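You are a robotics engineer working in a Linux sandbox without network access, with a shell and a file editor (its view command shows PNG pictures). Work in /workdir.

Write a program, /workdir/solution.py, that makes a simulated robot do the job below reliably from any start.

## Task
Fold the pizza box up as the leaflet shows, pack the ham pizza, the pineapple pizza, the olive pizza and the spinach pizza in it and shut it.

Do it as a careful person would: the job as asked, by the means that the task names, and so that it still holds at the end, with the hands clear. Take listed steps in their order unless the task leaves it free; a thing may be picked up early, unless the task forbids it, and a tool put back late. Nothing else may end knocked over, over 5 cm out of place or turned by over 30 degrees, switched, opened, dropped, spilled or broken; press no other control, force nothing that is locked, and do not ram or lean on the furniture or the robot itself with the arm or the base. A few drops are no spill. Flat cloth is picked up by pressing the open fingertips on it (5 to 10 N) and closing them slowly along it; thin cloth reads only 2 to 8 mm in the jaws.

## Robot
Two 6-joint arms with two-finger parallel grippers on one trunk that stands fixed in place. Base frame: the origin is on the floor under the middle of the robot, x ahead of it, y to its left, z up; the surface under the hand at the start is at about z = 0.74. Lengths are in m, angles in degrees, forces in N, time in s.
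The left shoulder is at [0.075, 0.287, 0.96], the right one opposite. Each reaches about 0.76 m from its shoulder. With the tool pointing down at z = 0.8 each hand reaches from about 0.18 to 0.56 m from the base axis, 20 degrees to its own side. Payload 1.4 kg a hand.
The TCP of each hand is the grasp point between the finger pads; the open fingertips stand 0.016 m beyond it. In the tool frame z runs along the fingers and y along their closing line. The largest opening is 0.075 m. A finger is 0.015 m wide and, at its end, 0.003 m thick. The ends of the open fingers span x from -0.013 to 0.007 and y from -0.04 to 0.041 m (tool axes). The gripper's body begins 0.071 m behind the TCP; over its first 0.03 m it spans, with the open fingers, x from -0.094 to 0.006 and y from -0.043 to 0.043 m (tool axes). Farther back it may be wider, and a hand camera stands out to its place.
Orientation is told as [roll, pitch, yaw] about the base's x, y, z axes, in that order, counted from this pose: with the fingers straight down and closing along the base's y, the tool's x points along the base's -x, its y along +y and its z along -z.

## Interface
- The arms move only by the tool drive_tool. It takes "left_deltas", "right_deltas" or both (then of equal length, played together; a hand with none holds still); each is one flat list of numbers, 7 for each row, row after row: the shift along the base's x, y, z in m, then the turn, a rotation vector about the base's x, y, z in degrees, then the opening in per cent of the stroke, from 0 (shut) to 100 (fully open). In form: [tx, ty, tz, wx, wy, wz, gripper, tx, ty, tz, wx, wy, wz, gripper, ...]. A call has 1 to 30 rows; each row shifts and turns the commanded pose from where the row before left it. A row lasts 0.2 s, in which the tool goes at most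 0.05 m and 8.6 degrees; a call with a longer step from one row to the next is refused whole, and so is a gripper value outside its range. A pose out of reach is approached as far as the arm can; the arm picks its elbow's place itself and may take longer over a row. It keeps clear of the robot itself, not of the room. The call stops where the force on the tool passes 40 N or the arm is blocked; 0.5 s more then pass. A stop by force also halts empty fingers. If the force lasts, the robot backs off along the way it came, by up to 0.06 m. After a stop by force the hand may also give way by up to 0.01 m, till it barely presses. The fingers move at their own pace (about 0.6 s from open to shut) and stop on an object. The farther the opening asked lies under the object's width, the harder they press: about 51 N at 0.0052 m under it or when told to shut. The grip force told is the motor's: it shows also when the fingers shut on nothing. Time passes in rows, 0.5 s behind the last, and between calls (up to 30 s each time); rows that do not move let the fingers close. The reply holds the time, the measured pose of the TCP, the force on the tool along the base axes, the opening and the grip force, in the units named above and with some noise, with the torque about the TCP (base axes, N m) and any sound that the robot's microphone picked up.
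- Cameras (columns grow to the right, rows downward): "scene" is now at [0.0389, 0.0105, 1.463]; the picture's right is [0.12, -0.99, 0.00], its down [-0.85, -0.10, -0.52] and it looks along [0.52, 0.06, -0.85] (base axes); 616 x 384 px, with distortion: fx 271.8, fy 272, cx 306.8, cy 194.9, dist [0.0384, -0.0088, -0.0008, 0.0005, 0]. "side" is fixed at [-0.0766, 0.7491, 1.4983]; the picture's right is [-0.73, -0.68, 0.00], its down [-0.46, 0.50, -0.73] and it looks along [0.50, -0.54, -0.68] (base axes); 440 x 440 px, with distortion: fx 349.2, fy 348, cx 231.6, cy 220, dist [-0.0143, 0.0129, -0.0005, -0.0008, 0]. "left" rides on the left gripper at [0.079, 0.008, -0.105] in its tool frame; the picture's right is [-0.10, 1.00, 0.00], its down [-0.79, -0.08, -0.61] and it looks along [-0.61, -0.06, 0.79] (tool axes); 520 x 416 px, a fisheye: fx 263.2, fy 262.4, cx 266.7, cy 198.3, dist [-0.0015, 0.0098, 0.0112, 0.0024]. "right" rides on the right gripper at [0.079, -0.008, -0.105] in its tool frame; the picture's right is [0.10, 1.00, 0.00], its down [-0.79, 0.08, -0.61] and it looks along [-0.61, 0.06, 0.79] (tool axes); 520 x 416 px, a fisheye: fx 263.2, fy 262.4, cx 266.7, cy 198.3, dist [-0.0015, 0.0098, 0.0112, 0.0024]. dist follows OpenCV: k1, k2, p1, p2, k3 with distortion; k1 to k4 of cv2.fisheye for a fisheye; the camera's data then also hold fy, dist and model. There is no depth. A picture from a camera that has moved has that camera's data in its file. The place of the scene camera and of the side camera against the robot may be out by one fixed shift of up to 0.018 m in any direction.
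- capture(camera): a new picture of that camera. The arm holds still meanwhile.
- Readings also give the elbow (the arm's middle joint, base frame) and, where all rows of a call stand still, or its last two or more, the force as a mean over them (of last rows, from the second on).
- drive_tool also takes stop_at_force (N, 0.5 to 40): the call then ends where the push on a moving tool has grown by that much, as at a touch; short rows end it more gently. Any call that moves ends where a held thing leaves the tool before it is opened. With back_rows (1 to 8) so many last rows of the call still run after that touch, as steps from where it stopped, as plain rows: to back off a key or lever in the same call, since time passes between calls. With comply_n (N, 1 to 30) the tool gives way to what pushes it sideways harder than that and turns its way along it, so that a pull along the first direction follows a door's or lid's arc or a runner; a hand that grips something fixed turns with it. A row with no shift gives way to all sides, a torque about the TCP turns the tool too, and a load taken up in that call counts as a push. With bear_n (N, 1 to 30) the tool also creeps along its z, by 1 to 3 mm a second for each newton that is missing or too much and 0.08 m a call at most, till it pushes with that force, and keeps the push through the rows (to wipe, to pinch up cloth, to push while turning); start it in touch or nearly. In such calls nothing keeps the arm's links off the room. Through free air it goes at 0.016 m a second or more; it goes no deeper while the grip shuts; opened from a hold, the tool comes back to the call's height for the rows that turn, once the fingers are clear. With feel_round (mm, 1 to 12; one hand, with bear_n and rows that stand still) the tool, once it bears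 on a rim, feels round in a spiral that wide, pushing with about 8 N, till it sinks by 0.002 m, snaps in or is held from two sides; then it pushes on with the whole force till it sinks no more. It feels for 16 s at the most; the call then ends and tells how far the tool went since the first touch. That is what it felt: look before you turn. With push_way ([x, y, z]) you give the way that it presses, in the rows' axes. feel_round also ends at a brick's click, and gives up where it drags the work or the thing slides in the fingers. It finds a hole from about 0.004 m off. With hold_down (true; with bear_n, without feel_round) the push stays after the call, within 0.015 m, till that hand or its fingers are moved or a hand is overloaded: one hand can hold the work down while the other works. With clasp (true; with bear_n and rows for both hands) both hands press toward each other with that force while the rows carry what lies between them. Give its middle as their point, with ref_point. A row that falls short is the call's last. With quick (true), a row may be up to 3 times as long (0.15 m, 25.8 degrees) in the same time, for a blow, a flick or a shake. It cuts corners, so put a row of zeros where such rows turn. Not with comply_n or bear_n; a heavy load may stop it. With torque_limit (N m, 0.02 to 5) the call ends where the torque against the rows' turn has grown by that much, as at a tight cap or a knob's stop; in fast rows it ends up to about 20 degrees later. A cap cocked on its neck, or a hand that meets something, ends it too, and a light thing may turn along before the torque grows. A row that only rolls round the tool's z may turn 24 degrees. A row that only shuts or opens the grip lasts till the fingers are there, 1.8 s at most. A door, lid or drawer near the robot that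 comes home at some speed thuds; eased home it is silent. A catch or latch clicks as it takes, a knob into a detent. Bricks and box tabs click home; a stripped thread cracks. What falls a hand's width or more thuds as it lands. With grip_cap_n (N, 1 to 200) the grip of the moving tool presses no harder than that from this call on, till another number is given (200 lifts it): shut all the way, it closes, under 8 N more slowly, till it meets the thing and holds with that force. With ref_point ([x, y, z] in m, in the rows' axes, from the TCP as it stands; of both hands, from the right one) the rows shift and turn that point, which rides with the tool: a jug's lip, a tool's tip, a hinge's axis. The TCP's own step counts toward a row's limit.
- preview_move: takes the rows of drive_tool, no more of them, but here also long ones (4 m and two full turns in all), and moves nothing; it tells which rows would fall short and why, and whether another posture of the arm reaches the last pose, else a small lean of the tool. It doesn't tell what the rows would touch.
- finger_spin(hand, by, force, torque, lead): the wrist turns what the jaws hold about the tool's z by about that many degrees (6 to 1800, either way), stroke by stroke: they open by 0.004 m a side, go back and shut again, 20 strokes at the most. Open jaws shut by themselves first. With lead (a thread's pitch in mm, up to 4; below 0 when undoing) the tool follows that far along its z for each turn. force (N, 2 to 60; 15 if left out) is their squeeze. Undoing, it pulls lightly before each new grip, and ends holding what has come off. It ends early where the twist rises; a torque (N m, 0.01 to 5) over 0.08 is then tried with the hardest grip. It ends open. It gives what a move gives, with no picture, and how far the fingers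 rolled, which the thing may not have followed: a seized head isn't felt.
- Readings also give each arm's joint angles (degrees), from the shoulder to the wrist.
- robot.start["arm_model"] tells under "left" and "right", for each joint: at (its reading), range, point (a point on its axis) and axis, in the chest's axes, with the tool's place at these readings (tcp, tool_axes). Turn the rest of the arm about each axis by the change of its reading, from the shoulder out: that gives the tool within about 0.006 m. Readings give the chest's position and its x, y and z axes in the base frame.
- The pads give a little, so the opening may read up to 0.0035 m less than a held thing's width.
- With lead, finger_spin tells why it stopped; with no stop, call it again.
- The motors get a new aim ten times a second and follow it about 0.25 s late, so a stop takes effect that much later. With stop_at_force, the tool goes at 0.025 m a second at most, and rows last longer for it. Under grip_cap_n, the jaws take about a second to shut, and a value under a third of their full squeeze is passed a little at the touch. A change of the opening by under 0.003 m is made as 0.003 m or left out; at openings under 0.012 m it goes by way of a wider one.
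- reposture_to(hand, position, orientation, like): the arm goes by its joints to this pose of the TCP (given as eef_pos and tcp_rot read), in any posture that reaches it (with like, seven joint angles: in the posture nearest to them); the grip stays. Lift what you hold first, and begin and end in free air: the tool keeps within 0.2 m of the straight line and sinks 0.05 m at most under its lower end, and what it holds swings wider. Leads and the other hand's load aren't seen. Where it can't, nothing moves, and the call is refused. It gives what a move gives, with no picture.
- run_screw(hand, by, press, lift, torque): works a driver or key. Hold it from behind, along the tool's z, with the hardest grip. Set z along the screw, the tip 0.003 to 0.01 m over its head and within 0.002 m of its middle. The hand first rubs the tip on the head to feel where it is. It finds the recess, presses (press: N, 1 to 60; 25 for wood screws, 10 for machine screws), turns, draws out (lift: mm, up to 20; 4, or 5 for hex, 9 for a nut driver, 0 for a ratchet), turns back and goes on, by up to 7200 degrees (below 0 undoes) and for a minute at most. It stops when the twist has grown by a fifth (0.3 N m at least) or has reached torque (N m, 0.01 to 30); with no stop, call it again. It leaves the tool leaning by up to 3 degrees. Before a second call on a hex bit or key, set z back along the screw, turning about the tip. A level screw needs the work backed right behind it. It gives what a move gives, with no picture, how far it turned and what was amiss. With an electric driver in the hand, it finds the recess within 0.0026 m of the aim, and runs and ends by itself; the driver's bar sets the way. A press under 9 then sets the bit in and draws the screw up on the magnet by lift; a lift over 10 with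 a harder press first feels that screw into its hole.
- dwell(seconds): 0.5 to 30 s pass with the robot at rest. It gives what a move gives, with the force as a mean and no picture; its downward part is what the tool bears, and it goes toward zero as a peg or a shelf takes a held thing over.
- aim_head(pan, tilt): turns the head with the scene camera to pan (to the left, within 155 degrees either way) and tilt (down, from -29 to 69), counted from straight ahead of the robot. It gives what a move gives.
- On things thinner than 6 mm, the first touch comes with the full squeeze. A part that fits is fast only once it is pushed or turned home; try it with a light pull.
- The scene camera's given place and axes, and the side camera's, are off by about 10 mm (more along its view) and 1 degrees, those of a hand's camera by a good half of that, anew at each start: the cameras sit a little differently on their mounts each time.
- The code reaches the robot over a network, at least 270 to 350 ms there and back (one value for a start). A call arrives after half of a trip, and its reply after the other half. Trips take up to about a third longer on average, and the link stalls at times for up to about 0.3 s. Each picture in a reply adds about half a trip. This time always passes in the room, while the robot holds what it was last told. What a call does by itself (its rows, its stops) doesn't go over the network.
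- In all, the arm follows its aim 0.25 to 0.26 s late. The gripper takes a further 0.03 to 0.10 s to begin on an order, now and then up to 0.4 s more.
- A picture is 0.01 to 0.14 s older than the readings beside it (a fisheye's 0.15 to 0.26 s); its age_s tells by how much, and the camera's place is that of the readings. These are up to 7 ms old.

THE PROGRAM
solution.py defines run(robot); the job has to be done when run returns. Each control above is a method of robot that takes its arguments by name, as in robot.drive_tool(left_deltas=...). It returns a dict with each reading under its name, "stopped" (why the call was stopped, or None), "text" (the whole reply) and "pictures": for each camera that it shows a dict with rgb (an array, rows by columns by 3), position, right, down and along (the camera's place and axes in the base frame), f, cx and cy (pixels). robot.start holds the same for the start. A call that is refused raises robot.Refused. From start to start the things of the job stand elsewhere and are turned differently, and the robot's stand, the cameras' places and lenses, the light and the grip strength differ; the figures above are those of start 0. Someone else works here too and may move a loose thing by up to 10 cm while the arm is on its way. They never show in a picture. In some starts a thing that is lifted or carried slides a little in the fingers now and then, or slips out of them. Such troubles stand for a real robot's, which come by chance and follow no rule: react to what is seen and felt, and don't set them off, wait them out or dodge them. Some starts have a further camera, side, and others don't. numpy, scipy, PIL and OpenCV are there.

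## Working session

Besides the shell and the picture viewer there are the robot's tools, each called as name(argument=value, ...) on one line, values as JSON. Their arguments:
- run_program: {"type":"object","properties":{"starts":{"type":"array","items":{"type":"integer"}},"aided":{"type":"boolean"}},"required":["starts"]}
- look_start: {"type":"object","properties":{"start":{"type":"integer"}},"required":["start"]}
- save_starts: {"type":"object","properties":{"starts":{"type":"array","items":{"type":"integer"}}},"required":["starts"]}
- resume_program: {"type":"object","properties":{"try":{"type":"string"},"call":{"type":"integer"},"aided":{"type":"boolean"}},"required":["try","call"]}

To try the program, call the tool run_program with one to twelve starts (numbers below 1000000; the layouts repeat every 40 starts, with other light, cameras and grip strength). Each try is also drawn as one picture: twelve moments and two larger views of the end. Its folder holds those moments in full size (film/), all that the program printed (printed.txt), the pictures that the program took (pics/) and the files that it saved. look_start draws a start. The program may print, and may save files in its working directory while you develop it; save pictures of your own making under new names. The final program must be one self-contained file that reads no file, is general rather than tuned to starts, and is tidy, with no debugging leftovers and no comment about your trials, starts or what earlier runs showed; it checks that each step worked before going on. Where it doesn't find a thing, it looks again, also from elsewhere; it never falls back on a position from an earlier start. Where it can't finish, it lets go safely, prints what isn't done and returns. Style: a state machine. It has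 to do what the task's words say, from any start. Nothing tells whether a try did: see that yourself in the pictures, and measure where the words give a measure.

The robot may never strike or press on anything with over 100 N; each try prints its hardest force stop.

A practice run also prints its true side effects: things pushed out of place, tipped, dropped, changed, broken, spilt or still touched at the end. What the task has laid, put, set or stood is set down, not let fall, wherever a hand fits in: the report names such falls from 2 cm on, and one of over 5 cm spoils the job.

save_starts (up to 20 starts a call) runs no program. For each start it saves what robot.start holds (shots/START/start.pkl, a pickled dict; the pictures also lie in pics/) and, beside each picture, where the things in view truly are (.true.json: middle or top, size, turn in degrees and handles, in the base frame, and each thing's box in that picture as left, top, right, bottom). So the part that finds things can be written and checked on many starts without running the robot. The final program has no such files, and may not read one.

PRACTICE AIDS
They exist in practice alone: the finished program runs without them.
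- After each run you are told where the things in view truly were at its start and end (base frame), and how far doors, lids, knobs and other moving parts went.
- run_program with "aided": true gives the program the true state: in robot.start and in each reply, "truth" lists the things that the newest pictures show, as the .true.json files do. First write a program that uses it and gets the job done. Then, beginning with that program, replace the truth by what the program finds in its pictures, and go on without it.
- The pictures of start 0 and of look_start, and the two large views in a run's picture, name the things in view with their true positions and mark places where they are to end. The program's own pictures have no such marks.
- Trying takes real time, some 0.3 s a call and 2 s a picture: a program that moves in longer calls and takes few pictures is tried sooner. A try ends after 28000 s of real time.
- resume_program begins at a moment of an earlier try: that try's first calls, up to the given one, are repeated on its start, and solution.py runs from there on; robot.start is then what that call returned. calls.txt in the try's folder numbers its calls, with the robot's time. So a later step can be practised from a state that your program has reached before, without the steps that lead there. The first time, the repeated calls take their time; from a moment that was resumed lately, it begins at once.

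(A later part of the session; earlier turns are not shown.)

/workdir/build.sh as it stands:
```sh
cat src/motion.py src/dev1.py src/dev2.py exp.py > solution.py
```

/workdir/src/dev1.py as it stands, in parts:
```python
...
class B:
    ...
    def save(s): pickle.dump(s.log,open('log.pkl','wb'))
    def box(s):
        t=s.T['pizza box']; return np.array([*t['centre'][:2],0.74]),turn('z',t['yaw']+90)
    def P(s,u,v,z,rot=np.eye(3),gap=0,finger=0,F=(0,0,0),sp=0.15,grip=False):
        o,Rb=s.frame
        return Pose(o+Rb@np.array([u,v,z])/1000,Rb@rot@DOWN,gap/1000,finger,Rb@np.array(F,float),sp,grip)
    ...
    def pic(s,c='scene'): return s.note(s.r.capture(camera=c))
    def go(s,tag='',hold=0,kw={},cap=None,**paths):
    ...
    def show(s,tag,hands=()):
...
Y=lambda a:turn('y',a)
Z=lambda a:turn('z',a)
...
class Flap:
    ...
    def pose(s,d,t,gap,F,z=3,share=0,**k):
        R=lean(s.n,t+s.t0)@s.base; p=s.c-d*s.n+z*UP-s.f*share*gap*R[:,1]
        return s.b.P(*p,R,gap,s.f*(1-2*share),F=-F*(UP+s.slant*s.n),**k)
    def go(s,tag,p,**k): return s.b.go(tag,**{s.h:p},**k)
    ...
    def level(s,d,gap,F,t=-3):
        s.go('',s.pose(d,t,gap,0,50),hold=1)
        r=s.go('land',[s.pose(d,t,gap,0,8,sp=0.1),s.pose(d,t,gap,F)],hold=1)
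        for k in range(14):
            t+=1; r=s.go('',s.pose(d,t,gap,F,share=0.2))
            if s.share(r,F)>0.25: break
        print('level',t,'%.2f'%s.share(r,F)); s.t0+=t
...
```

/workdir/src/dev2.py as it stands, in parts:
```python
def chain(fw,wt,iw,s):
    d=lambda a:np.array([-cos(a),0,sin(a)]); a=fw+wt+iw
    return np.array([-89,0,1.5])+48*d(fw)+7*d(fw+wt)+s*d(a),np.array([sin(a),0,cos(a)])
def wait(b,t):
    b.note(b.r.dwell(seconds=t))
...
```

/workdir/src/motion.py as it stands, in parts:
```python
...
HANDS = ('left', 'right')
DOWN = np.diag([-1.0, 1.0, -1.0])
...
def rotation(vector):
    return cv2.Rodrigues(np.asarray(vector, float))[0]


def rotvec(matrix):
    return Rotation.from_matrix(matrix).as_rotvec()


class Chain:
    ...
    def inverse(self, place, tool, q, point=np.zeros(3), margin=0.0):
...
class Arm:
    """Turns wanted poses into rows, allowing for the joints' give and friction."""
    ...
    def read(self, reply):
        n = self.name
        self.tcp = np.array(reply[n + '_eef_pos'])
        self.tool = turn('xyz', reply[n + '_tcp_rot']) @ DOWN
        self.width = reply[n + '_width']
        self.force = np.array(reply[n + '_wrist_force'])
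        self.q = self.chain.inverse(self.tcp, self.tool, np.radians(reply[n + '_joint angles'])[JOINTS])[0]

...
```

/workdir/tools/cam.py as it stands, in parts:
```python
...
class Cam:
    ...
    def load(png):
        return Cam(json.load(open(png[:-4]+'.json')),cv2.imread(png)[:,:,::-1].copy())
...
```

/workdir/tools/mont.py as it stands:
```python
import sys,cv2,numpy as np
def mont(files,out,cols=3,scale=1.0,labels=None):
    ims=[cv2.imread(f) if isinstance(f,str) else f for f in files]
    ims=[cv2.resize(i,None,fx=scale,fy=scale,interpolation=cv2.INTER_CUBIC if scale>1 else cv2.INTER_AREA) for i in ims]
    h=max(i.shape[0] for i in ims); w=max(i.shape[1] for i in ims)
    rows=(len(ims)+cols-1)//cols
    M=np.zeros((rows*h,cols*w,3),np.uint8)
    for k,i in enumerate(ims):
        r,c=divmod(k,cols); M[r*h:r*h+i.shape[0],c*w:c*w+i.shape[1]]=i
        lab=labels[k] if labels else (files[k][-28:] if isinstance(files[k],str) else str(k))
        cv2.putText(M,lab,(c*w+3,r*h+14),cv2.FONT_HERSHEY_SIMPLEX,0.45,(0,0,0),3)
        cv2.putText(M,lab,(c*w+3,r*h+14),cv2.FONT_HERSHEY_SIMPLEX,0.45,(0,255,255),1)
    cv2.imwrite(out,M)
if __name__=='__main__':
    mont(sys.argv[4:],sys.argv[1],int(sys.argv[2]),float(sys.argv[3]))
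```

```bash
cd /workdir && ls start0 start0/pics pics tmp | head -80; cat runs/038_start0/solution.py | sed -n '/^def run/,$p'; cat runs/052_start0/solution.py | sed -n '/^def run/,$p'; cat runs/045_start0/solution.py | sed -n '/^def run/,$p'; cat runs/047_start0/solution.py | sed -n '/^def run/,$p'; cat runs/050_start0/solution.py | sed -n '/^def run/,$p'; cat runs/051_start0/solution.py | sed -n '/^def run/,$p'
```

```text
pics:

start0:
pics

start0/pics:
000_left.json
000_left.png
000_right.json
000_right.png
000_scene.json
000_scene.png
000_side.json
000_side.png

tmp:
m.png
m2.png
def run(robot):
    b=B(robot,('031_start0',71)); b.frame=b.box(); P=b.P
    for side,u,cap,phi in ((1,0,20,48),(-1,-20,28,52)):
        f=Flap(b,'left',(u,94*side),(0,side),48); F=23; d=42; f.slant=0.2
        f.go('',f.pose(d,-3,75,0,z=90))
        f.go('land',[f.pose(d,-3,75,0,z=10),f.pose(d,-3,75,0,sp=0.04),f.pose(d,-3,75,F)],hold=1)
        f.go('a',[f.pose(d,-20,52,F),f.pose(d,-38,38,F)],cap=cap)
        f.go('b',[f.pose(d,-phi,22,F,grip=True)],cap=cap,hold=6)
        wait(b,5); b.show('held',[f.h]); b.pic('left')
        wait(b,8); b.show('held',[f.h])
        f.go('off',[f.pose(d,-30,50,5),f.pose(d,-5,75,0,z=10),f.pose(d,0,75,0,z=100)],cap=200)
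        b.pic(); b.show('free'); b.frame=b.box()
    b.save()
def run(robot):
    b=B(robot,('051_start0',251)); b.frame=b.box(); P=b.P; R=RF; v=0
    b.strict=False
    a=b.L; w=a.want
    w=w.but(place=w.place+[0.002,0,-0.004])
    G=lambda F,gap=0.012,**k:w.but(push=np.array([2,0,-F]),gap=gap,**k)
    for cap in (5,10,20,200):
        b.go('cap%d'%cap,left=G(32,grip=True),hold=6,cap=cap)
    b.go('F15',left=G(15,grip=True),hold=3)
    b.go('F5',left=G(5,grip=True),hold=3)
    for F in (20,28,35):
        b.go('F%d'%F,left=G(F,grip=True),hold=3)
    b.go('cap8',left=G(35,grip=True),hold=6,cap=8)
    b.go('cap3',left=G(35,grip=True),hold=6,cap=3)
    b.pic('left')
    b.save()
def run(robot):
    b=B(robot,('043_start0',184)); b.frame=b.box(); P=b.P; R=RF; v=12
    front_up(b,v)
    b.frame=b.box()
    N=lambda z,t,gap,F=(3,0),**k:P(-92,v,z,R(t),gap,-1,F=(F[0],0,F[1]),sp=0.06,**k)
    servo(b,'lean','left',[N(30,45,75,(2,0))],limit=8,tries=3)
    b.go('close',left=N(30,45,50).but(push=b.L.want.push),hold=1,cap=25)
    b.pic('left')
    for z,t,g,F in ((30,40,43,(2,-2)),(29,33,37,(1,-3)),(28,24,30,(1,-4)),(26,16,24,(2,-3)),(24,8,17,(2,-2)),(22,0,10,(2,0))):
        servo(b,'press','left',[N(z,t,g,F)],limit=8,tries=2,hold=2)
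    b.go('squeeze',left=b.L.want.but(grip=True),hold=4,cap=200)
    b.pic('left')
    b.save()
def run(robot):
    b=B(robot,('046_start0',222)); b.frame=b.box(); P=b.P; R=RF; v=0
    b.strict=False
    hold_off(b,'right')
    N=lambda z,t,gap,F=(0,0),**k:P(-85.5,v,z,R(t),gap,0,F=(F[0],0,F[1]),sp=0.04,**k)
    b.go('loosen',left=N(31,0,16),hold=2)
    b.frame=b.box()
    b.go('down',left=N(9,0,16,(0,-5)),hold=3)
    b.frame=b.box()
    for cap in (15,30,200):
        b.go('squeeze',left=N(9,0,10,(0,-5),grip=True),hold=6,cap=cap)
    b.pic('left')
    wait(b,10); b.show('held')
    for k in range(2):
        b.go('loosen',left=N(9,0,14),hold=2)
        b.go('squeeze',left=N(9,0,10,(0,-10),grip=True),hold=4)
    b.go('open',left=N(9,0,50),hold=2)
    b.pic('left')
    b.save()
def run(robot):
    b=B(robot,('047_start0',234)); b.frame=b.box(); P=b.P; R=RF; v=0
    b.strict=False
    hold_on(b,'right',15,-40,lean((0,-1),30),15,'hold')
    N=lambda v,z,s,gap,F=0,Fv=0,**k:P(-85.5,v,z,R(0,s),gap,0,F=(0,Fv,-F),**{'sp':0.05,**k})
    b.L.want.gap=0.009
    b.go('loosen',left=N(0,10,-20,22),hold=2)
    b.frame=b.box()
    b.go('slide',left=[N(48,10,-15,22,Fv=2),N(48,3,-15,22,8)],hold=2)
    hold_off(b,'right')
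    b.go('park',right=P(0,-330,200))
    b.frame=b.box()
    b.go('close',left=N(48,3,-15,14,10),hold=2)
    for s in (0,10,15,20,25):
        b.go('pitch%d'%s,left=N(48,3,s,14,10),hold=2)
    b.pic('left'); b.pic()
    b.save()
def run(robot):
    b=B(robot,('050_start0',246)); b.frame=b.box(); P=b.P; R=RF; v=0
    b.strict=False
    a=b.L; spot=(-0.09,-0.071)
    p=a.tcp+a.tool@np.array([spot[0],0,spot[1]]); print('palm',1000*b.frame[1].T@(p-b.frame[0]))
    G=lambda F,gap=0.012:Pose(p,a.tool,gap,0,(0,0,-F),0.05,spot=spot)
    g={F:G(F) for F in (20,24,28,32,35)}
    a.want=G(20); a.want.gap=0.014
    for F in g:
        r=b.go('F%d'%F,left=g[F],hold=3)
    b.pic('left')
    b.go('off',left=[g[20].but(push=np.zeros(3)),g[20].but(push=np.zeros(3),gap=0.05)],hold=2)
    b.go('up',left=a.want.but(place=a.want.place+[0,0,0.08]))
    b.pic('left'); b.show('end')
    b.save()
```

View /workdir/tmp/m.png

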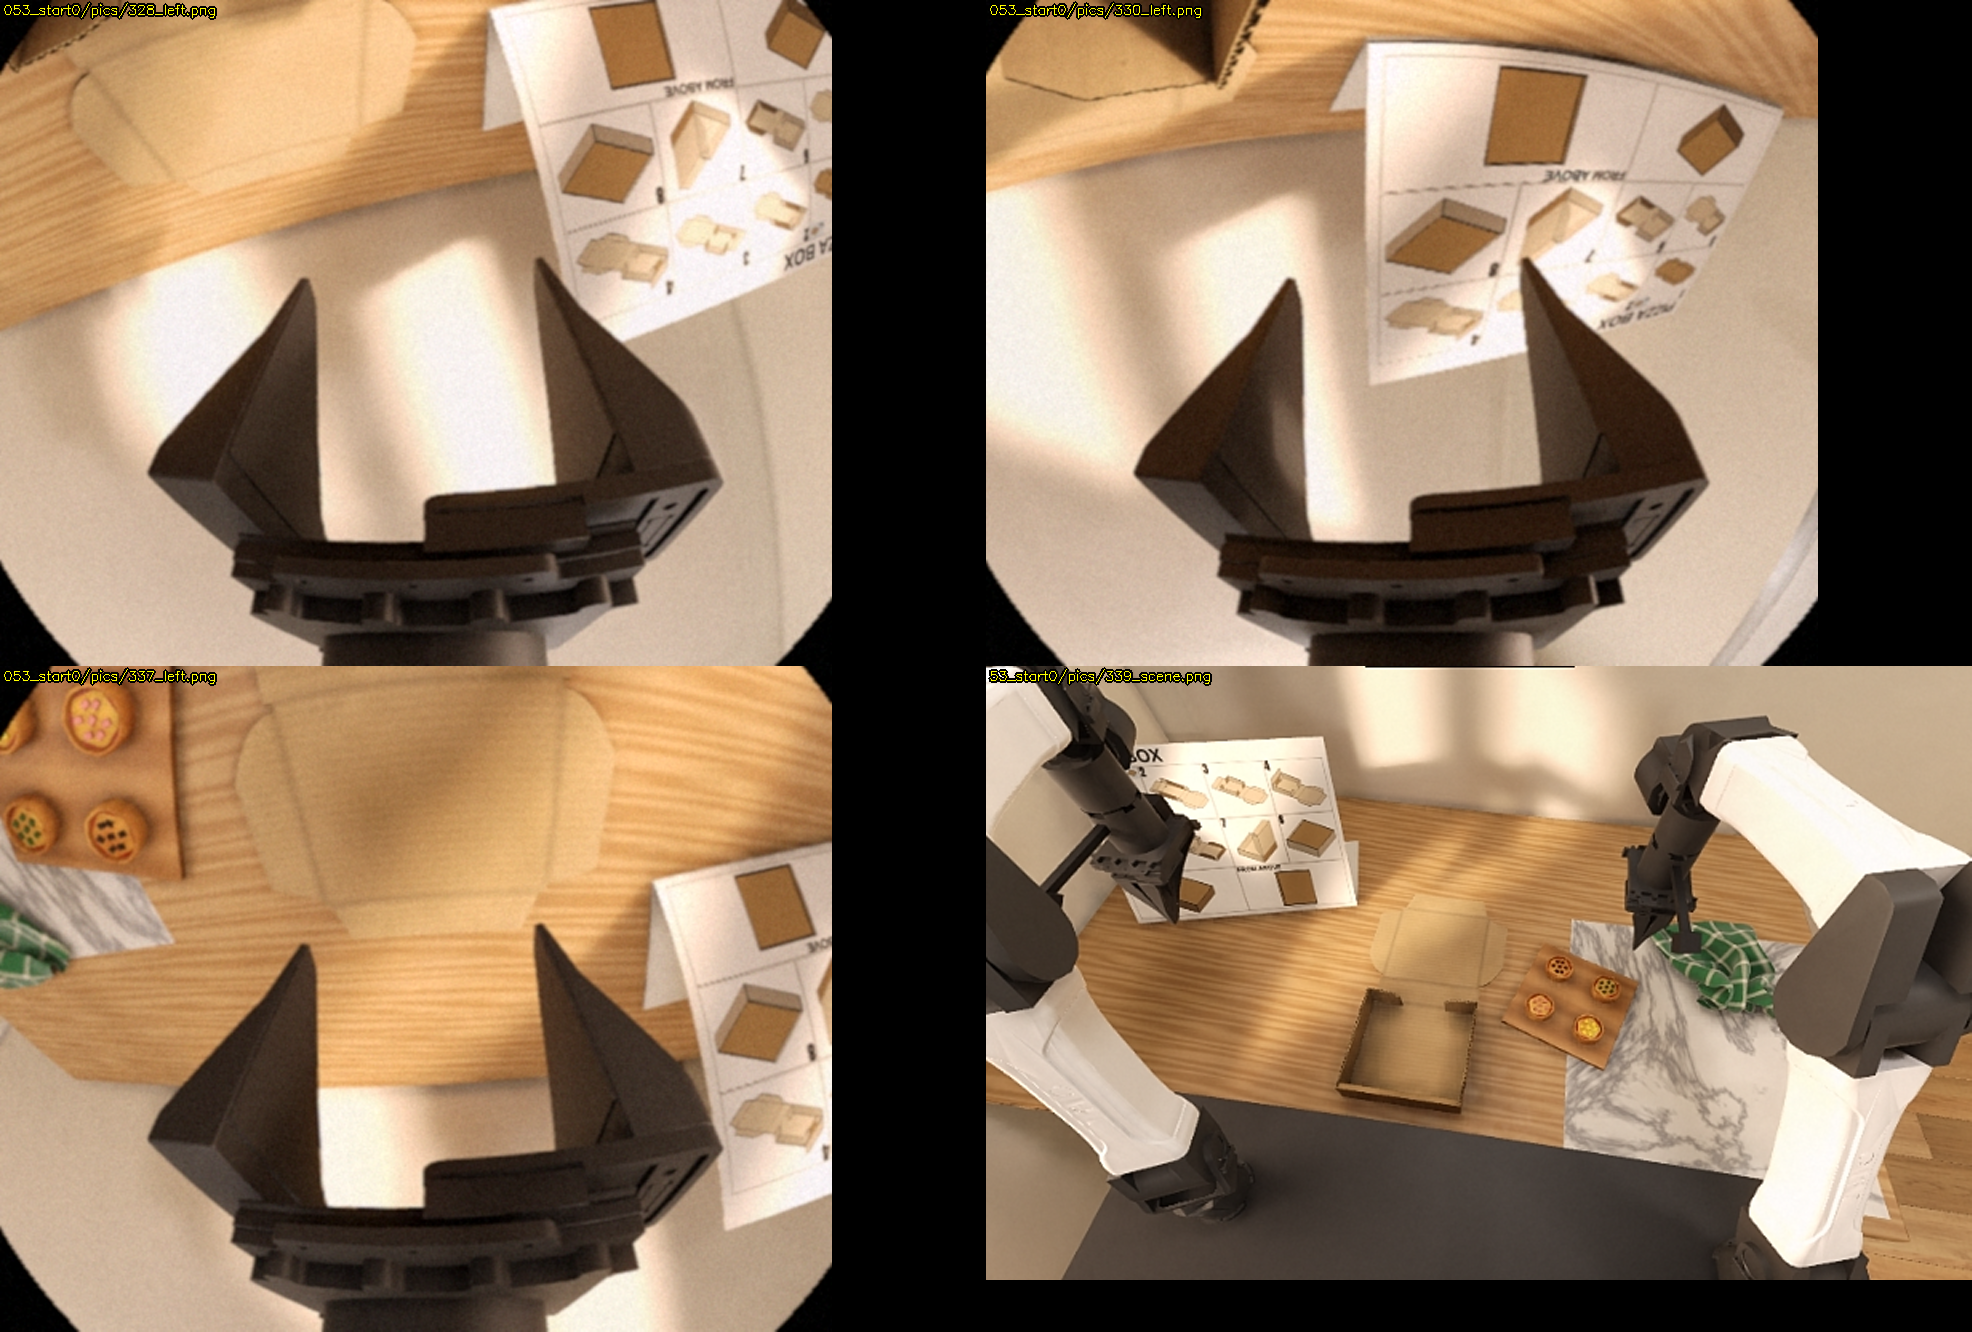

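```bash
cd /workdir && python3 -c "
import json
for t in json.load(open('shots/0/pics/000_scene.true.json')) if False else []: pass
import glob
f=sorted(glob.glob('shots/0/**/*scene*.true.json',recursive=True)); print(f)
d=json.load(open(f[0]))
for t in (d if isinstance(d,list) else d.values()): print(t)
"; cat tools/lay.py; ls runs/053_start0 runs/053_start0/film; tail -5 runs/053_start0/calls.txt | cut -c1-200
```

```text
['shots/0/pics/000_scene.true.json']
0.0
[{'name': 'pizza box', 'centre': [0.373, 0.142, 0.741], 'size': [0.188, 0.178, 0.003], 'yaw': -92.0, 'tilt': 0, 'foot_top_z': [0.74, 0.743], 'box': [229, 194, 306, 254]}, {'name': 'ham pizza', 'centre': [0.41, -0.065, 0.759], 'size': [0.052, 0.052, 0.018], 'yaw': 70.0, 'tilt': 0, 'foot_top_z': [0.75, 0.768], 'box': [336, 204, 355, 222]}, {'name': 'pizza box inside', 'top': [0.374, 0.142, 0.743], 'size': [0.161, 0.141], 'yaw': -92.0}, {'name': 'pineapple pizza', 'centre': [0.379, -0.15, 0.759], 'size': [0.052, 0.052, 0.018], 'yaw': 140.0, 'tilt': 0, 'foot_top_z': [0.75, 0.768], 'box': [366, 217, 386, 236]}, {'name': 'olive pizza', 'centre': [0.494, -0.096, 0.759], 'size': [0.052, 0.052, 0.018], 'yaw': -150.0, 'tilt': 0, 'foot_top_z': [0.75, 0.768], 'box': [349, 181, 367, 198]}, {'name': 'spinach pizza', 'centre': [0.463, -0.181, 0.759], 'size': [0.052, 0.052, 0.018], 'yaw': -80.0, 'tilt': 0, 'foot_top_z': [0.75, 0.768], 'box': [377, 193, 396, 211]}, {'name': 'small beech board', 'centre': [0.437, -0.123, 0.745], 'size': [0.19, 0.19, 0.01], 'yaw': 70.0, 'tilt': 0, 'foot_top_z': [0.74, 0.75], 'box': [321, 172, 402, 253]}, {'name': 'pizza box right front ear', 'centre': [0.254, 0.028, 0.741], 'handles': [[0.232, 0.033, 0.741]], 'moves': 'turns', 'axis': [0.03, 1.0, 0.0], 'pivot': [0.283, 0.026, 0.741], 'now': -0.0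, 'shut_open': [90.0, 0.0], 'box': [295, 252, 315, 277]}, {'name': 'pizza box front wall', 'centre': [0.26, 0.146, 0.741], 'moves': 'turns', 'axis': [0.03, 1.0, 0.0], 'pivot': [0.284, 0.145, 0.741], 'now': -0.0, 'shut_open': [90.0, 0.0], 'box': [223, 242, 297, 273]}, {'name': 'pizza box wall top', 'centre': [0.232, 0.147, 0.741], 'moves': 'turns', 'axis': [0.03, 1.0, 0.0], 'pivot': [0.236, 0.147, 0.741], 'now': -0.0, 'shut_open': [90.0, 0.0], 'box': [224, 259, 292, 274]}, {'name': 'pizza box inner wall', 'centre': [0.205, 0.148, 0.741], 'handles': [[0.19, 0.148, 0.741]], 'moves': 'turns', 'axis': [0.03, 1.0, 0.0], 'pivot': [0.229, 0.147, 0.741], 'now': 0.0, 'shut_open': [90.0, 0.0], 'box': [219, 262, 292, 290]}, {'name': 'pizza box right side', 'centre': [0.369, 0.024, 0.741], 'moves': 'turns', 'axis': [-1.0, 0.03, 0.0], 'pivot': [0.37, 0.048, 0.741], 'now': 0.0, 'shut_open': [90.0, 0.0], 'box': [298, 197, 324, 255]}, {'name': 'pizza box left front ear', 'centre': [0.262, 0.264, 0.741], 'handles': [[0.239, 0.255, 0.741]], 'moves': 'turns', 'axis': [0.03, 1.0, 0.0], 'pivot': [0.291, 0.264, 0.741], 'now': -0.0, 'shut_open': [90.0, 0.0], 'box': [208, 238, 229, 262]}, {'name': 'pizza box left side', 'centre': [0.376, 0.261, 0.741], 'moves': 'turns', 'axis': [1.0, -0.03, 0.0], 'pivot': [0.376, 0.236, 0.741], 'now': 0.0, 'shut_open': [90.0, 0.0], 'box': [213, 193, 241, 241]}, {'name': 'napkin', 'centre': [0.536, -0.398, 0.759], 'corners': [[0.454, -0.36, 0.762], [0.455, -0.478, 0.741], [0.66, -0.479, 0.741], [0.617, -0.27, 0.741]], 'top_z': 0.804, 'own_corners': [[0.519, -0.476, 0.741], [0.457, -0.378, 0.741], [0.627, -0.301, 0.741], [0.66, -0.479, 0.741]], 'lies_open': 0.32, 'box': [418, 161, 497, 221]}, {'name': 'pizza box right back ear', 'centre': [0.482, 0.021, 0.741], 'handles':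 [[0.502, 0.025, 0.741]], 'moves': 'turns', 'axis': [-0.03, -1.0, 0.0], 'pivot': [0.455, 0.021, 0.741], 'now': 0.0, 'shut_open': [90.0, 0.0], 'box': [310, 182, 325, 200]}]
import json,glob,pickle,sys,numpy as np,cv2
sys.path.insert(0,'tools')
from cam import *
from mont import mont
def truth(s):
    T={}
    for f in glob.glob(f'shots/{s}/pics/*.true.json'):
        for t in json.load(open(f))['things']: T[t['name']]=t
    return T
if __name__=='__main__':
  ims=[]
  for s in range(40):
    T=truth(s); b=T['pizza box']
    P={n.split()[0]:t for n,t in T.items() if n.endswith(' pizza')}
    c=np.mean([t['centre'] for t in P.values()],0)
    a=np.radians(b['yaw']+90); R=np.array([[np.cos(a),np.sin(a)],[-np.sin(a),np.cos(a)]])
    by=P['ham']['yaw'] if 'ham' in P else 0
    cor=[c[:2]+0.1343*np.array([np.cos(np.radians(by+45+90*k)),np.sin(np.radians(by+45+90*k))]) for k in range(4)]
    print(s,b['centre'][:2],b['yaw']+90,'board',c[:2].round(2),len(P),'ymax %.2f'%max(p[1] for p in cor),'gap %.3f'%(-max((R@(p-b['centre'][:2]))[1] for p in cor)-0.142),T.get('box leaflet',{}).get('centre',''),end=' || ' if s%2==0 else '\n')
    cam=Cam.load(f'shots/{s}/pics/000_scene.png')
    im=cam.plane([0.95,0.75,0.74],[0,-0.005,0],[-0.005,0,0],260,180)[:,:,::-1].copy()
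    px=lambda p:(int((0.75-p[1])/0.005),int((0.95-p[0])/0.005))
    pts=[np.array(b['centre'][:2])+R.T@np.array(q) for q in [(-.19,.09),(-.144,.09),(-.144,.142),(.14,.142),(.305,.13),(.343,.09),(.343,-.09),(.305,-.13),(.14,-.142),(-.144,-.142),(-.144,-.09),(-.19,-.09)]]
    cv2.polylines(im,[np.array([px(p) for p in pts])],True,(255,0,0)); cv2.polylines(im,[np.array([px(p) for p in cor])],True,(0,0,255))
    cv2.line(im,px((0,0)),px((1,0)),(0,255,0)); cv2.line(im,px((.155,1)),px((.155,-1)),(0,255,0))
    ims.append(im)
  mont(ims,'tmp/m.png',7,1)
runs/053_start0:
calls.txt
film
film.png
log.pkl
pics
printed.txt
solution.py

runs/053_start0/film:
00_833s.png
01_833s.png
02_877s.png
03_877s.png
04_877s.png
05_877s.png
06_895s.png
07_895s.png
08_895s.png
09_895s.png
10_896s.png
11_896s.png
274 887.5 s drive_tool
275 890.8 s drive_tool
276 891.2 s capture
277 895.1 s drive_tool
278 895.5 s capture
```

```bash
cd /workdir && cat >> src/dev2.py <<'E'
def strokes(b,f,F=23,cap=14):
    W=f.W; d=18
    f.go('',f.pose(d,-3,W+d+7,0,z=90))
    f.level(d,W+d+7,F)
    f.go('shut',f.pose(d,0,W+d,F,share=0.2,grip=True),cap=cap,hold=3)
    w=1000*f.a.width
    f.go('roll',f.pose(d,-30,w-3,F,grip=True),cap=cap)
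    f.a.want.gap=f.a.width
    f.go('off',[f.pose(d,-15,70,5),f.pose(d,-3,75,0,z=12)],hold=1,cap=200)
    d=24; b.frame=b.box()
    f.go('land',f.pose(d,-2,70,F),hold=1)
    f.go('shut',f.pose(d,-2,W+d,F,grip=True),cap=11,hold=4)
    f.go('roll',f.pose(d,-42,45,F,grip=True),cap=11)
    f.a.want.gap=f.a.width
    f.go('off',[f.pose(d,-15,70,5),f.pose(d,-3,75,0,z=12)],hold=1,cap=200)
def stroke3(b,f,F=23,d=32,t=12):
    b.frame=b.box()
    f.go('land',[f.pose(d,-2,75,0,z=12),f.pose(d,-2,75,0,sp=0.04),f.pose(d,-2,75,F)],hold=1)
    f.go('shut',f.pose(d,-2,66,F,grip=True),cap=11,hold=4)
    f.go('roll',f.pose(d,-20,50,F,grip=True),cap=11,hold=1)
    f.go('roll',f.pose(d,-35,35,F,grip=True),cap=15,hold=2)
    f.go('roll',f.pose(d,-43,20,F,grip=True),cap=18,hold=2)
    wait(b,t); b.show('held',['left'])
    f.a.want.gap=f.a.width
    f.go('off',[f.pose(d,-40,45,15),f.pose(d,-25,70,5),f.pose(d,-5,75,0,z=10),f.pose(d,0,75,0,z=80)],cap=200)
E
cat > exp.py <<'E'
def run(robot):
    b=B(robot,('053_start0',278)); b.frame=b.box(); P=b.P
    b.strict=False
    b.go('',left=P(180,30,150))
    u=180; du=-105; R=np.eye(3)
    b.go('',left=[P(u,0,100,R),P(u,0,8,R),P(u,0,3,R,F=(0,0,-14))],hold=1)
    b.go('drag',left=[P(u,0,3,R,F=(-5,0,-14)),P(u+du,0,3,R,F=(-5,0,-14),sp=0.05)],hold=1)
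    b.go('up',left=[P(u+du,0,3,R),P(u+du,0,100,R)])
    b.frame=b.box()
    for side in (1,-1):
        f=Flap(b,'left',(221,91*side),(0,side),38); f.slant=0.15
        strokes(b,f); stroke3(b,f)
        b.pic('left'); b.show('free'); b.frame=b.box()
    b.save()
E
sh build.sh
```

```text
(no output)
```

resume_program(try="053_start0", call=278, aided=true)

```text
start 0: the program ran to its end; ended at 1017 s after 51 calls; force stops 0; side effects: none; picture: runs/054_start0/film.png
truly, at the start (base frame, m): pizza box middle [0.373, 0.142, 0.741], turned -92.0 degrees; ham pizza middle [0.41, -0.065, 0.759], turned 70.0 degrees; pizza box inside top [0.374, 0.142, 0.743], turned -92.0 degrees; pineapple pizza middle [0.379, -0.15, 0.759], turned 140.0 degrees; olive pizza middle [0.494, -0.096, 0.759], turned -150.0 degrees; spinach pizza middle [0.463, -0.181, 0.759], turned -80.0 degrees; small beech board middle [0.437, -0.123, 0.745], turned 70.0 degrees; pizza box right front ear middle [0.254, 0.028, 0.741], turned to -0.0 degrees (shut 90.0, open 0.0); pizza box front wall middle [0.26, 0.146, 0.741], turned to -0.0 degrees (shut 90.0, open 0.0); pizza box wall top middle [0.232, 0.147, 0.741], turned to -0.0 degrees (shut 90.0, open 0.0); pizza box inner wall middle [0.205, 0.148, 0.741], turned to 0.0 degrees (shut 90.0, open 0.0); pizza box right side middle [0.369, 0.024, 0.741], turned to 0.0 degrees (shut 90.0, open 0.0); pizza box left front ear middle [0.262, 0.264, 0.741], turned to -0.0 degrees (shut 90.0, open 0.0); pizza box left side middle [0.376, 0.261, 0.741], turned to 0.0 degrees (shut 90.0, open 0.0); napkin middle [0.536, -0.398, 0.759], its own corners [[0.519, -0.476, 0.741], [0.457, -0.378, 0.741], [0.627, -0.301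, 0.741], [0.66, -0.479, 0.741]], 32% lying open; pizza box right back ear middle [0.482, 0.021, 0.741], turned to 0.0 degrees (shut 90.0, open 0.0)
truly, at the end (base frame, m): pizza box middle [0.226, 0.136, 0.742], turned -90.0 degrees; ham pizza middle [0.41, -0.067, 0.759], turned 70.0 degrees; pizza box inside top [0.227, 0.136, 0.743], turned -90.0 degrees; pineapple pizza middle [0.379, -0.151, 0.759], turned 140.0 degrees; olive pizza middle [0.494, -0.097, 0.759], turned -150.0 degrees; spinach pizza middle [0.464, -0.182, 0.759], turned -80.0 degrees; pizza box right lid wing middle [0.451, 0.05, 0.76], turned to 94.2 degrees (shut 90.0, open 0.0); pizza box lid middle [0.447, 0.138, 0.741], turned to 0.0 degrees (shut 90.0, open 0.0); pizza box right back ear middle [0.311, 0.069, 0.766], turned to 92.2 degrees (shut 90.0, open 0.0); pizza box lid flap middle [0.551, 0.138, 0.742], turned to 0.5 degrees (shut 90.0, open 0.0); pizza box back wall middle [0.339, 0.137, 0.742], turned to -0.0 degrees (shut 90.0, open 0.0); small beech board middle [0.437, -0.124, 0.745], turned 70.0 degrees; pizza box left lid wing middle [0.45, 0.227, 0.76], turned to 92.0 degrees (shut 90.0, open 0.0); pizza box left back ear middle [0.309, 0.204, 0.766], turned to 93.3 degrees (shut 90.0, open 0.0); pizza box right side middle [0.226, 0.042, 0.766], turned to 89.2 degrees (shut 90.0, open 0.0); pizza box left side middle [0.225, 0.23, 0.766], turned to 89.2 degrees (shut 90.0, open 0.0)
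truly, parts that move: pizza box right front ear turns from 90 (shut) to 0 (open) degrees: -0 at the start, -0 to -0 on the way, -0 at the end; pizza box front wall turns from 90 (shut) to 0 (open) degrees: -0 at the start, -0 to 90.5 on the way, 89.4 at the end; pizza box wall top turns from 90 (shut) to 0 (open) degrees: -0 at the start, -0 to 88.4 on the way, 88.3 at the end; pizza box inner wall turns from 90 (shut) to 0 (open) degrees: 0 at the start, 0 to 94.9 on the way, 90.8 at the end; pizza box right side turns from 90 (shut) to 0 (open) degrees: 0 at the start, 0 to 89.3 on the way, 89.2 at the end; pizza box left front ear turns from 90 (shut) to 0 (open) degrees: -0 at the start, -0 to 90 on the way, 89.6 at the end; pizza box left side turns from 90 (shut) to 0 (open) degrees: 0 at the start, 0 to 89.4 on the way, 89.2 at the end; pizza box right back ear turns from 90 (shut) to 0 (open) degrees: 0 at the start, 0 to 92.4 on the way, 92.2 at the end
26] M[6 -1 -1] w63/0 | 222 137 742 0  
level 3 0.30
292 shut L[218 83 0] e[-3 1 -2] F[2 -5 -20] M[4 0 0] w54/13 | 222 139 742 0  
293 roll L[217 70 1] e[-4 -1 -2] F[5 -6 -25] M[5 1 0] w51/8 | 222 139 742 0 llw=41 
294 off L[220 74 6] e[-1 3 -6] F[-8 1 3] M[-1 0 0] w75/0 | 222 139 742 0 llw=16 
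295 land L[218 72 0] e[-3 5 -3] F[2 -6 -27] M[8 0 0] w71/0 | 222 139 742 0  
296 shut L[219 72 0] e[-2 5 -3] F[2 -5 -25] M[6 1 1] w54/15 | 222 139 742 0  
297 roll L[218 69 1] e[-3 2 -2] F[5 -7 -26] M[2 1 -1] w44/7 | 222 139 742 0 llw=74 
298 off L[220 70 5] e[-1 3 -7] F[-8 2 3] M[-1 0 0] w75/0 | 222 139 742 0 llw=35 
299 land L[222 60 0] e[1 1 -3] F[1 -4 -26] M[8 0 0] w74/0 | 222 139 742 0  
300 shut L[222 60 0] e[1 1 -3] F[4 -5 -25] M[6 0 1] w59/7 | 222 139 742 0 llw=36 
301 roll L[222 58 1] e[1 -1 -2] F[4 -3 -24] M[3 -1 1] w43/0 | 222 139 742 0 llw=83 
302 roll L[222 59 1] e[1 0 -2] F[4 -5 -22] M[0 -2 0] w13/13 | 222 139 742 0 llw=151 
303 roll L[222 61 1] e[1 1 -2] F[6 -7 -24] M[-2 -1 1] w10/23 | 222 138 742 0 llw=154 
304 held L[222 61 1] e[1 1 -2] F[5 -7 -23] M[-3 -2 1] w9/22 | 222 138 742 0  
305 off L[227 61 76] e[6 1 -4] F[1 1 2] M[-1 1 -1] w73/0 | 222 138 742 0 llw=92 
306 free | 222 138 742 0  
309 land L[214 -71 -1] e[-7 2 -4] F[0 3 -25] M[-7 -1 1] w63/0 | 222 138 742 0  
level 2 0.69
315 shut L[216 -84 1] e[-5 -1 -2] F[0 6 -21] M[-6 -1 0] w55/13 | 222 137 742 0  
316 roll L[214 -71 0] e[-7 1 -3] F[0 6 -22] M[-5 1 -1] w51/9 | 222 137 742 0 rlw=42 
317 off L[222 -77 14] e[3 -6 2] F[9 -6 -2] M[1 0 1] w75/0 | 224 136 742 0 rlw=16 
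318 land L[217 -67 0] e[-4 0 -3] F[-1 6 -24] M[-9 0 0] w70/0 | 224 136 742 0  
319 shut L[218 -68 1] e[-3 -1 -2] F[-2 7 -21] M[-6 0 -1] w58/14 | 224 136 742 0 rlw=17 
320 roll L[217 -66 0] e[-4 1 -3] F[1 5 -22] M[-1 1 -2] w45/7 | 224 136 742 0 rlw=78 
321 off L[225 -74 14] e[4 -6 2] F[11 -7 -1] M[1 0 1] w73/0 | 224 137 742 0 rlw=37 
322 land L[216 -58 0] e[-5 1 -3] F[0 4 -25] M[-9 0 0] w73/0 | 224 137 742 0  
323 shut L[216 -59 1] e[-5 0 -2] F[-1 4 -22] M[-5 1 0] w51/4 | 224 137 742 0 rlw=53 
324 roll L[216 -57 1] e[-5 2 -2] F[-2 4 -21] M[-4 1 0] w28/8 | 224 137 742 0 rlw=106 
325 roll L[216 -58 1] e[-5 1 -2] F[1 3 -20] M[0 0 -1] w13/12 | 224 137 742 0 rlw=153 
326 roll L[214 -57 -1] e[-7 2 -4] F[2 1 -26] M[0 2 -1] w10/17 | 224 137 742 0 rlw=157 
327 held L[214 -57 0] e[-7 2 -3] F[1 3 -25] M[1 1 -1] w10/16 | 224 137 742 0  
328 off L[222 -60 80] e[3 -2 0] F[11 -9 1] M[1 0 1] w73/0 | 226 136 742 0 rlw=94 
329 free | 226 136 742 0
```

```bash
cd /workdir && head -8 runs/054_start0/printed.txt; cat > tools/reach.py <<'E'
import sys,pickle,numpy as np
sys.path.insert(0,'src')
exec(open('src/motion.py').read()); exec(open('src/dev1.py').read()); exec(open('src/dev2.py').read())
start=pickle.load(open('shots/0/start.pkl','rb'))
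arms={h:Arm(h,start) for h in HANDS}
def ik(h,place,tool,point,margin=3):
    a=arms[h]; q=a.q
    p0=a.tcp+a.tool@point; tw=rotvec(tool@a.tool.T)
    for s in np.linspace(0.2,1,5):
        q,m=a.chain.inverse(p0+s*(place-p0),rotation(s*tw)@a.tool,q,point,np.radians(margin))
    return q,m
if __name__=='__main__':
  print(np.degrees(arms['left'].chain.limits).round())
  for y in (0.1,0.14,0.2,0.25):
    for yaw in (-90,90):
        row=[]
        for pitch in (-40,-30,-20,-10,0,10,20):
            best=0
            for x in np.arange(0.46,0.62,0.005):
                q,m=ik('left',np.array([x,y,0.743]),Z(yaw)@Y(pitch)@DOWN,np.array([0,0,0.016]))
                if m<5e-4: best=x; bq=q
                else: break
            row.append(best)
        print(y,yaw,np.round(row,3),np.degrees(bq).round())
E
python3 tools/reach.py
```

```text
281 drag L[163 2 2] e[7 2 -1] F[-8 0 -12] M[1 0 1] w0/39 | 222 137 741 0 fw=89 iw=91 lbe=93 lfe=90 ls=89 rbe=92 rfe=90 rs=89 wt=88 
282 up L[164 0 95] e[8 0 -5] F[0 -2 3] M[-1 1 0] w0/39 | 222 137 742 0  
285 land L[217 73 0] e[-4 0 -3] F[-1 -2 -26] M[6 -1 -1] w63/0 | 222 137 742 0  
level 3 0.30
292 shut L[218 83 0] e[-3 1 -2] F[2 -5 -20] M[4 0 0] w54/13 | 222 139 742 0  
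293 roll L[217 70 1] e[-4 -1 -2] F[5 -6 -25] M[5 1 0] w51/8 | 222 139 742 0 llw=41 
294 off L[220 74 6] e[-1 3 -6] F[-8 1 3] M[-1 0 0] w75/0 | 222 139 742 0 llw=16 
295 land L[218 72 0] e[-3 5 -3] F[2 -6 -27] M[8 0 0] w71/0 | 222 139 742 0  
[[-148.  173.]
 [ -88.  118.]
 [   2.  175.]
 [ -88.   88.]
 [   2.  178.]
 [-118.  118.]]
0.1 -90 [0.595 0.585 0.57  0.555 0.535 0.51  0.48 ] [ 36.  83.  25.  84. 106. -52.]
0.1 90 [0.    0.    0.    0.    0.57  0.585 0.59 ] [ 10.  83.  25.  68.  70. 101.]
0.14 -90 [0.6   0.59  0.58  0.57  0.555 0.535 0.51 ] [ 30.  85.  22.  84. 107. -58.]
0.14 90 [0.    0.    0.    0.57  0.58  0.59  0.595] [ 6. 85. 21. 72. 70. 96.]
0.2 -90 [0.595 0.595 0.59  0.585 0.575 0.56  0.54 ] [ 23.  81.  29.  78. 108. -66.]
0.2 90 [0.    0.555 0.57  0.585 0.59  0.595 0.595] [-0. 85. 21. 74. 70. 90.]
0.25 -90 [0.59  0.595 0.595 0.59  0.585 0.575 0.565] [ 17.  86.  19.  81. 109. -72.]
0.25 90 [0.555 0.575 0.585 0.59  0.595 0.595 0.59 ] [-6. 85. 20. 77. 70. 84.]
```

```bash
cd /workdir
cat > exp.py <<'E'
def run(robot):
    b=B(robot,('054_start0',329)); b.frame=b.box(); P=b.P
    b.strict=False
    f=Flap(b,'left',(305,0),(1,0),38,yaw=-90,pitch=-15); f.slant=0.15
    b.go('',left=P(240,0,110,Z(-90),63))
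    strokes(b,f); stroke3(b,f)
    b.pic('left'); b.show('free'); b.frame=b.box()
    b.go('away',left=P(150,300,240),hold=2); b.pic(); b.show('end')
    b.save()
E
sh build.sh
```

```text
(no output)
```

resume_program(try="054_start0", call=329, aided=true)

```text
start 0: the program ran to its end; ended at 1081 s after 26 calls; force stops 0; side effects: none; picture: runs/055_start0/film.png
truly, at the start (base frame, m): pizza box middle [0.373, 0.142, 0.741], turned -92.0 degrees; ham pizza middle [0.41, -0.065, 0.759], turned 70.0 degrees; pizza box inside top [0.374, 0.142, 0.743], turned -92.0 degrees; pineapple pizza middle [0.379, -0.15, 0.759], turned 140.0 degrees; olive pizza middle [0.494, -0.096, 0.759], turned -150.0 degrees; spinach pizza middle [0.463, -0.181, 0.759], turned -80.0 degrees; small beech board middle [0.437, -0.123, 0.745], turned 70.0 degrees; pizza box right front ear middle [0.254, 0.028, 0.741], turned to -0.0 degrees (shut 90.0, open 0.0); pizza box front wall middle [0.26, 0.146, 0.741], turned to -0.0 degrees (shut 90.0, open 0.0); pizza box wall top middle [0.232, 0.147, 0.741], turned to -0.0 degrees (shut 90.0, open 0.0); pizza box inner wall middle [0.205, 0.148, 0.741], turned to 0.0 degrees (shut 90.0, open 0.0); pizza box right side middle [0.369, 0.024, 0.741], turned to 0.0 degrees (shut 90.0, open 0.0); pizza box left front ear middle [0.262, 0.264, 0.741], turned to -0.0 degrees (shut 90.0, open 0.0); pizza box left side middle [0.376, 0.261, 0.741], turned to 0.0 degrees (shut 90.0, open 0.0); napkin middle [0.536, -0.398, 0.759], its own corners [[0.519, -0.476, 0.741], [0.457, -0.378, 0.741], [0.627, -0.301, 0.741], [0.66, -0.479, 0.741]], 32% lying open; pizza box right back ear middle [0.482, 0.021,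 0.741], turned to 0.0 degrees (shut 90.0, open 0.0)
truly, at the end (base frame, m): pizza box middle [0.194, 0.133, 0.742], turned -90.0 degrees; ham pizza middle [0.41, -0.067, 0.759], turned 70.0 degrees; pizza box inside top [0.196, 0.133, 0.743], turned -90.0 degrees; pineapple pizza middle [0.379, -0.151, 0.759], turned 140.0 degrees; olive pizza middle [0.494, -0.097, 0.759], turned -150.0 degrees; spinach pizza middle [0.464, -0.182, 0.759], turned -80.0 degrees; small beech board middle [0.437, -0.124, 0.745], turned 70.0 degrees; pizza box right lid wing middle [0.418, 0.044, 0.76], turned to 94.1 degrees (shut 90.0, open 0.0); napkin middle [0.536, -0.398, 0.759], its own corners [[0.519, -0.476, 0.741], [0.457, -0.378, 0.741], [0.627, -0.301, 0.741], [0.66, -0.479, 0.741]], 32% lying open; pizza box left lid wing middle [0.419, 0.221, 0.76], turned to 92.0 degrees (shut 90.0, open 0.0); pizza box left back ear middle [0.279, 0.2, 0.766], turned to 93.1 degrees (shut 90.0, open 0.0); pizza box left side middle [0.195, 0.228, 0.766], turned to 89.2 degrees (shut 90.0, open 0.0); pizza box right back ear middle [0.279, 0.065, 0.766], turned to 92.0 degrees (shut 90.0, open 0.0); box leaflet middle [0.638, 0.548, 0.873], turned -75.0 degrees; pizza box right side middle [0.194, 0.039, 0.766], turned to 89.1 degrees (shut 90.0, open 0.0); pizza box lid flap middle [0.505, 0.131, 0.76], turned to 73.6 degrees (shut 90.0, open 0.0)
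truly, parts that move: pizza box right front ear turns from 90 (shut) to 0 (open) degrees: -0 at the start, -0 to -0 on the way, -0 at the end; pizza box front wall turns from 90 (shut) to 0 (open) degrees: -0 at the start, -0 to -0 on the way, -0 at the end; pizza box wall top turns from 90 (shut) to 0 (open) degrees: -0 at the start, -0 to -0 on the way, -0 at the end; pizza box inner wall turns from 90 (shut) to 0 (open) degrees: 0 at the start, 0 to 0 on the way, 0 at the end; pizza box right side turns from 90 (shut) to 0 (open) degrees: 0 at the start, 0 to 89.3 on the way, 89.1 at the end; pizza box left front ear turns from 90 (shut) to 0 (open) degrees: -0 at the start, -0 to -0 on the way, -0 at the end; pizza box left side turns from 90 (shut) to 0 (open) degrees: 0 at the start, 0 to 89.3 on the way, 89.2 at the end; pizza box right back ear turns from 90 (shut) to 0 (open) degrees: 0 at the start, 0 to 92.3 on the way, 92 at the end
333 land L[277 5 -1] e[-10 5 -4] F[2 -1 -26] M[-1 -7 0] w64/0 | 226 136 742 0 fw=89 iw=91 lbe=93 lfe=90 llw=92 ls=89 rbe=92 rfe=90 rlw=94 rs=89 wt=88 
level 2 1.05
339 shut L[291 4 -1] e[-7 4 -3] F[-8 3 -22] M[-2 -6 0] w61/9 | 226 136 742 0  
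STOP stopped in row 5 (left hand): the arm was blocked (hand on something outside); the commanded pose is now the measured one []
340 roll L[312 3 16] e[0 0 0] F[0 1 1] M[0 -1 0] w48/0 | 223 136 741 0 flap=33 
341 off L[288 1 10] e[0 0 -2] F[13 -2 -2] M[-1 0 -1] w73/0 | 225 135 741 0 flap=19 
342 land L[272 2 0] e[-9 2 -3] F[-9 0 -22] M[0 -8 1] w72/0 | 225 135 742 0  
343 shut L[271 2 0] e[-10 2 -3] F[-6 -1 -23] M[1 -6 1] w67/14 | 225 135 742 0 flap=20 
STOP stopped in row 6 (left hand): the arm was blocked; the commanded pose is now the measured one []
344 roll L[307 2 17] e[0 0 0] F[-1 0 -3] M[0 0 0] w41/1 | 210 135 742 0 flap=74 
345 off L[298 3 5] e[-2 1 -7] F[14 -4 -1] M[0 1 -1] w73/0 | 206 133 741 0 flap=33 
346 land L[277 5 -2] e[-2 5 -5] F[-6 0 -29] M[0 -10 1] w75/0 | 200 133 742 0  
347 shut L[279 5 -1] e[0 5 -4] F[-5 0 -25] M[0 -6 0] w54/6 | 200 133 742 0 flap=37 
348 roll L[275 5 -2] e[-4 5 -5] F[-4 0 -24] M[0 -4 1] w35/0 | 200 133 742 0 flap=86 
STOP stopped in row 5 (left hand): the arm was blocked; the commanded pose is now the measured one []
349 roll L[294 3 11] e[0 0 0] F[-3 0 -2] M[1 -2 0] w8/0 | 199 133 741 0 flap=125 
STOP stopped in row 7 (left hand): the arm was blocked; the commanded pose is now the measured one []
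350 roll L[294 3 7] e[0 0 0] F[1 -2 -6] M[0 0 1] w3/21 | 194 134 742 0 flap=132 
351 held L[298 3 10] e[3 0 3] F[2 -1 -3] M[1 0 1] w3/21 | 194 134 742 0  
352 off L[287 0 72] e[2 0 -8] F[11 -3 0] M[0 1 -1] w74/0 | 194 133 742 0 flap=74 
353 free | 194 133 742 0  
354 away L[143 304 228] e[-7 4 -12] F[7 3 4] M[0 1 1] w0/35 | 194 133 742 0  
355 end | 194 133 742 0
```

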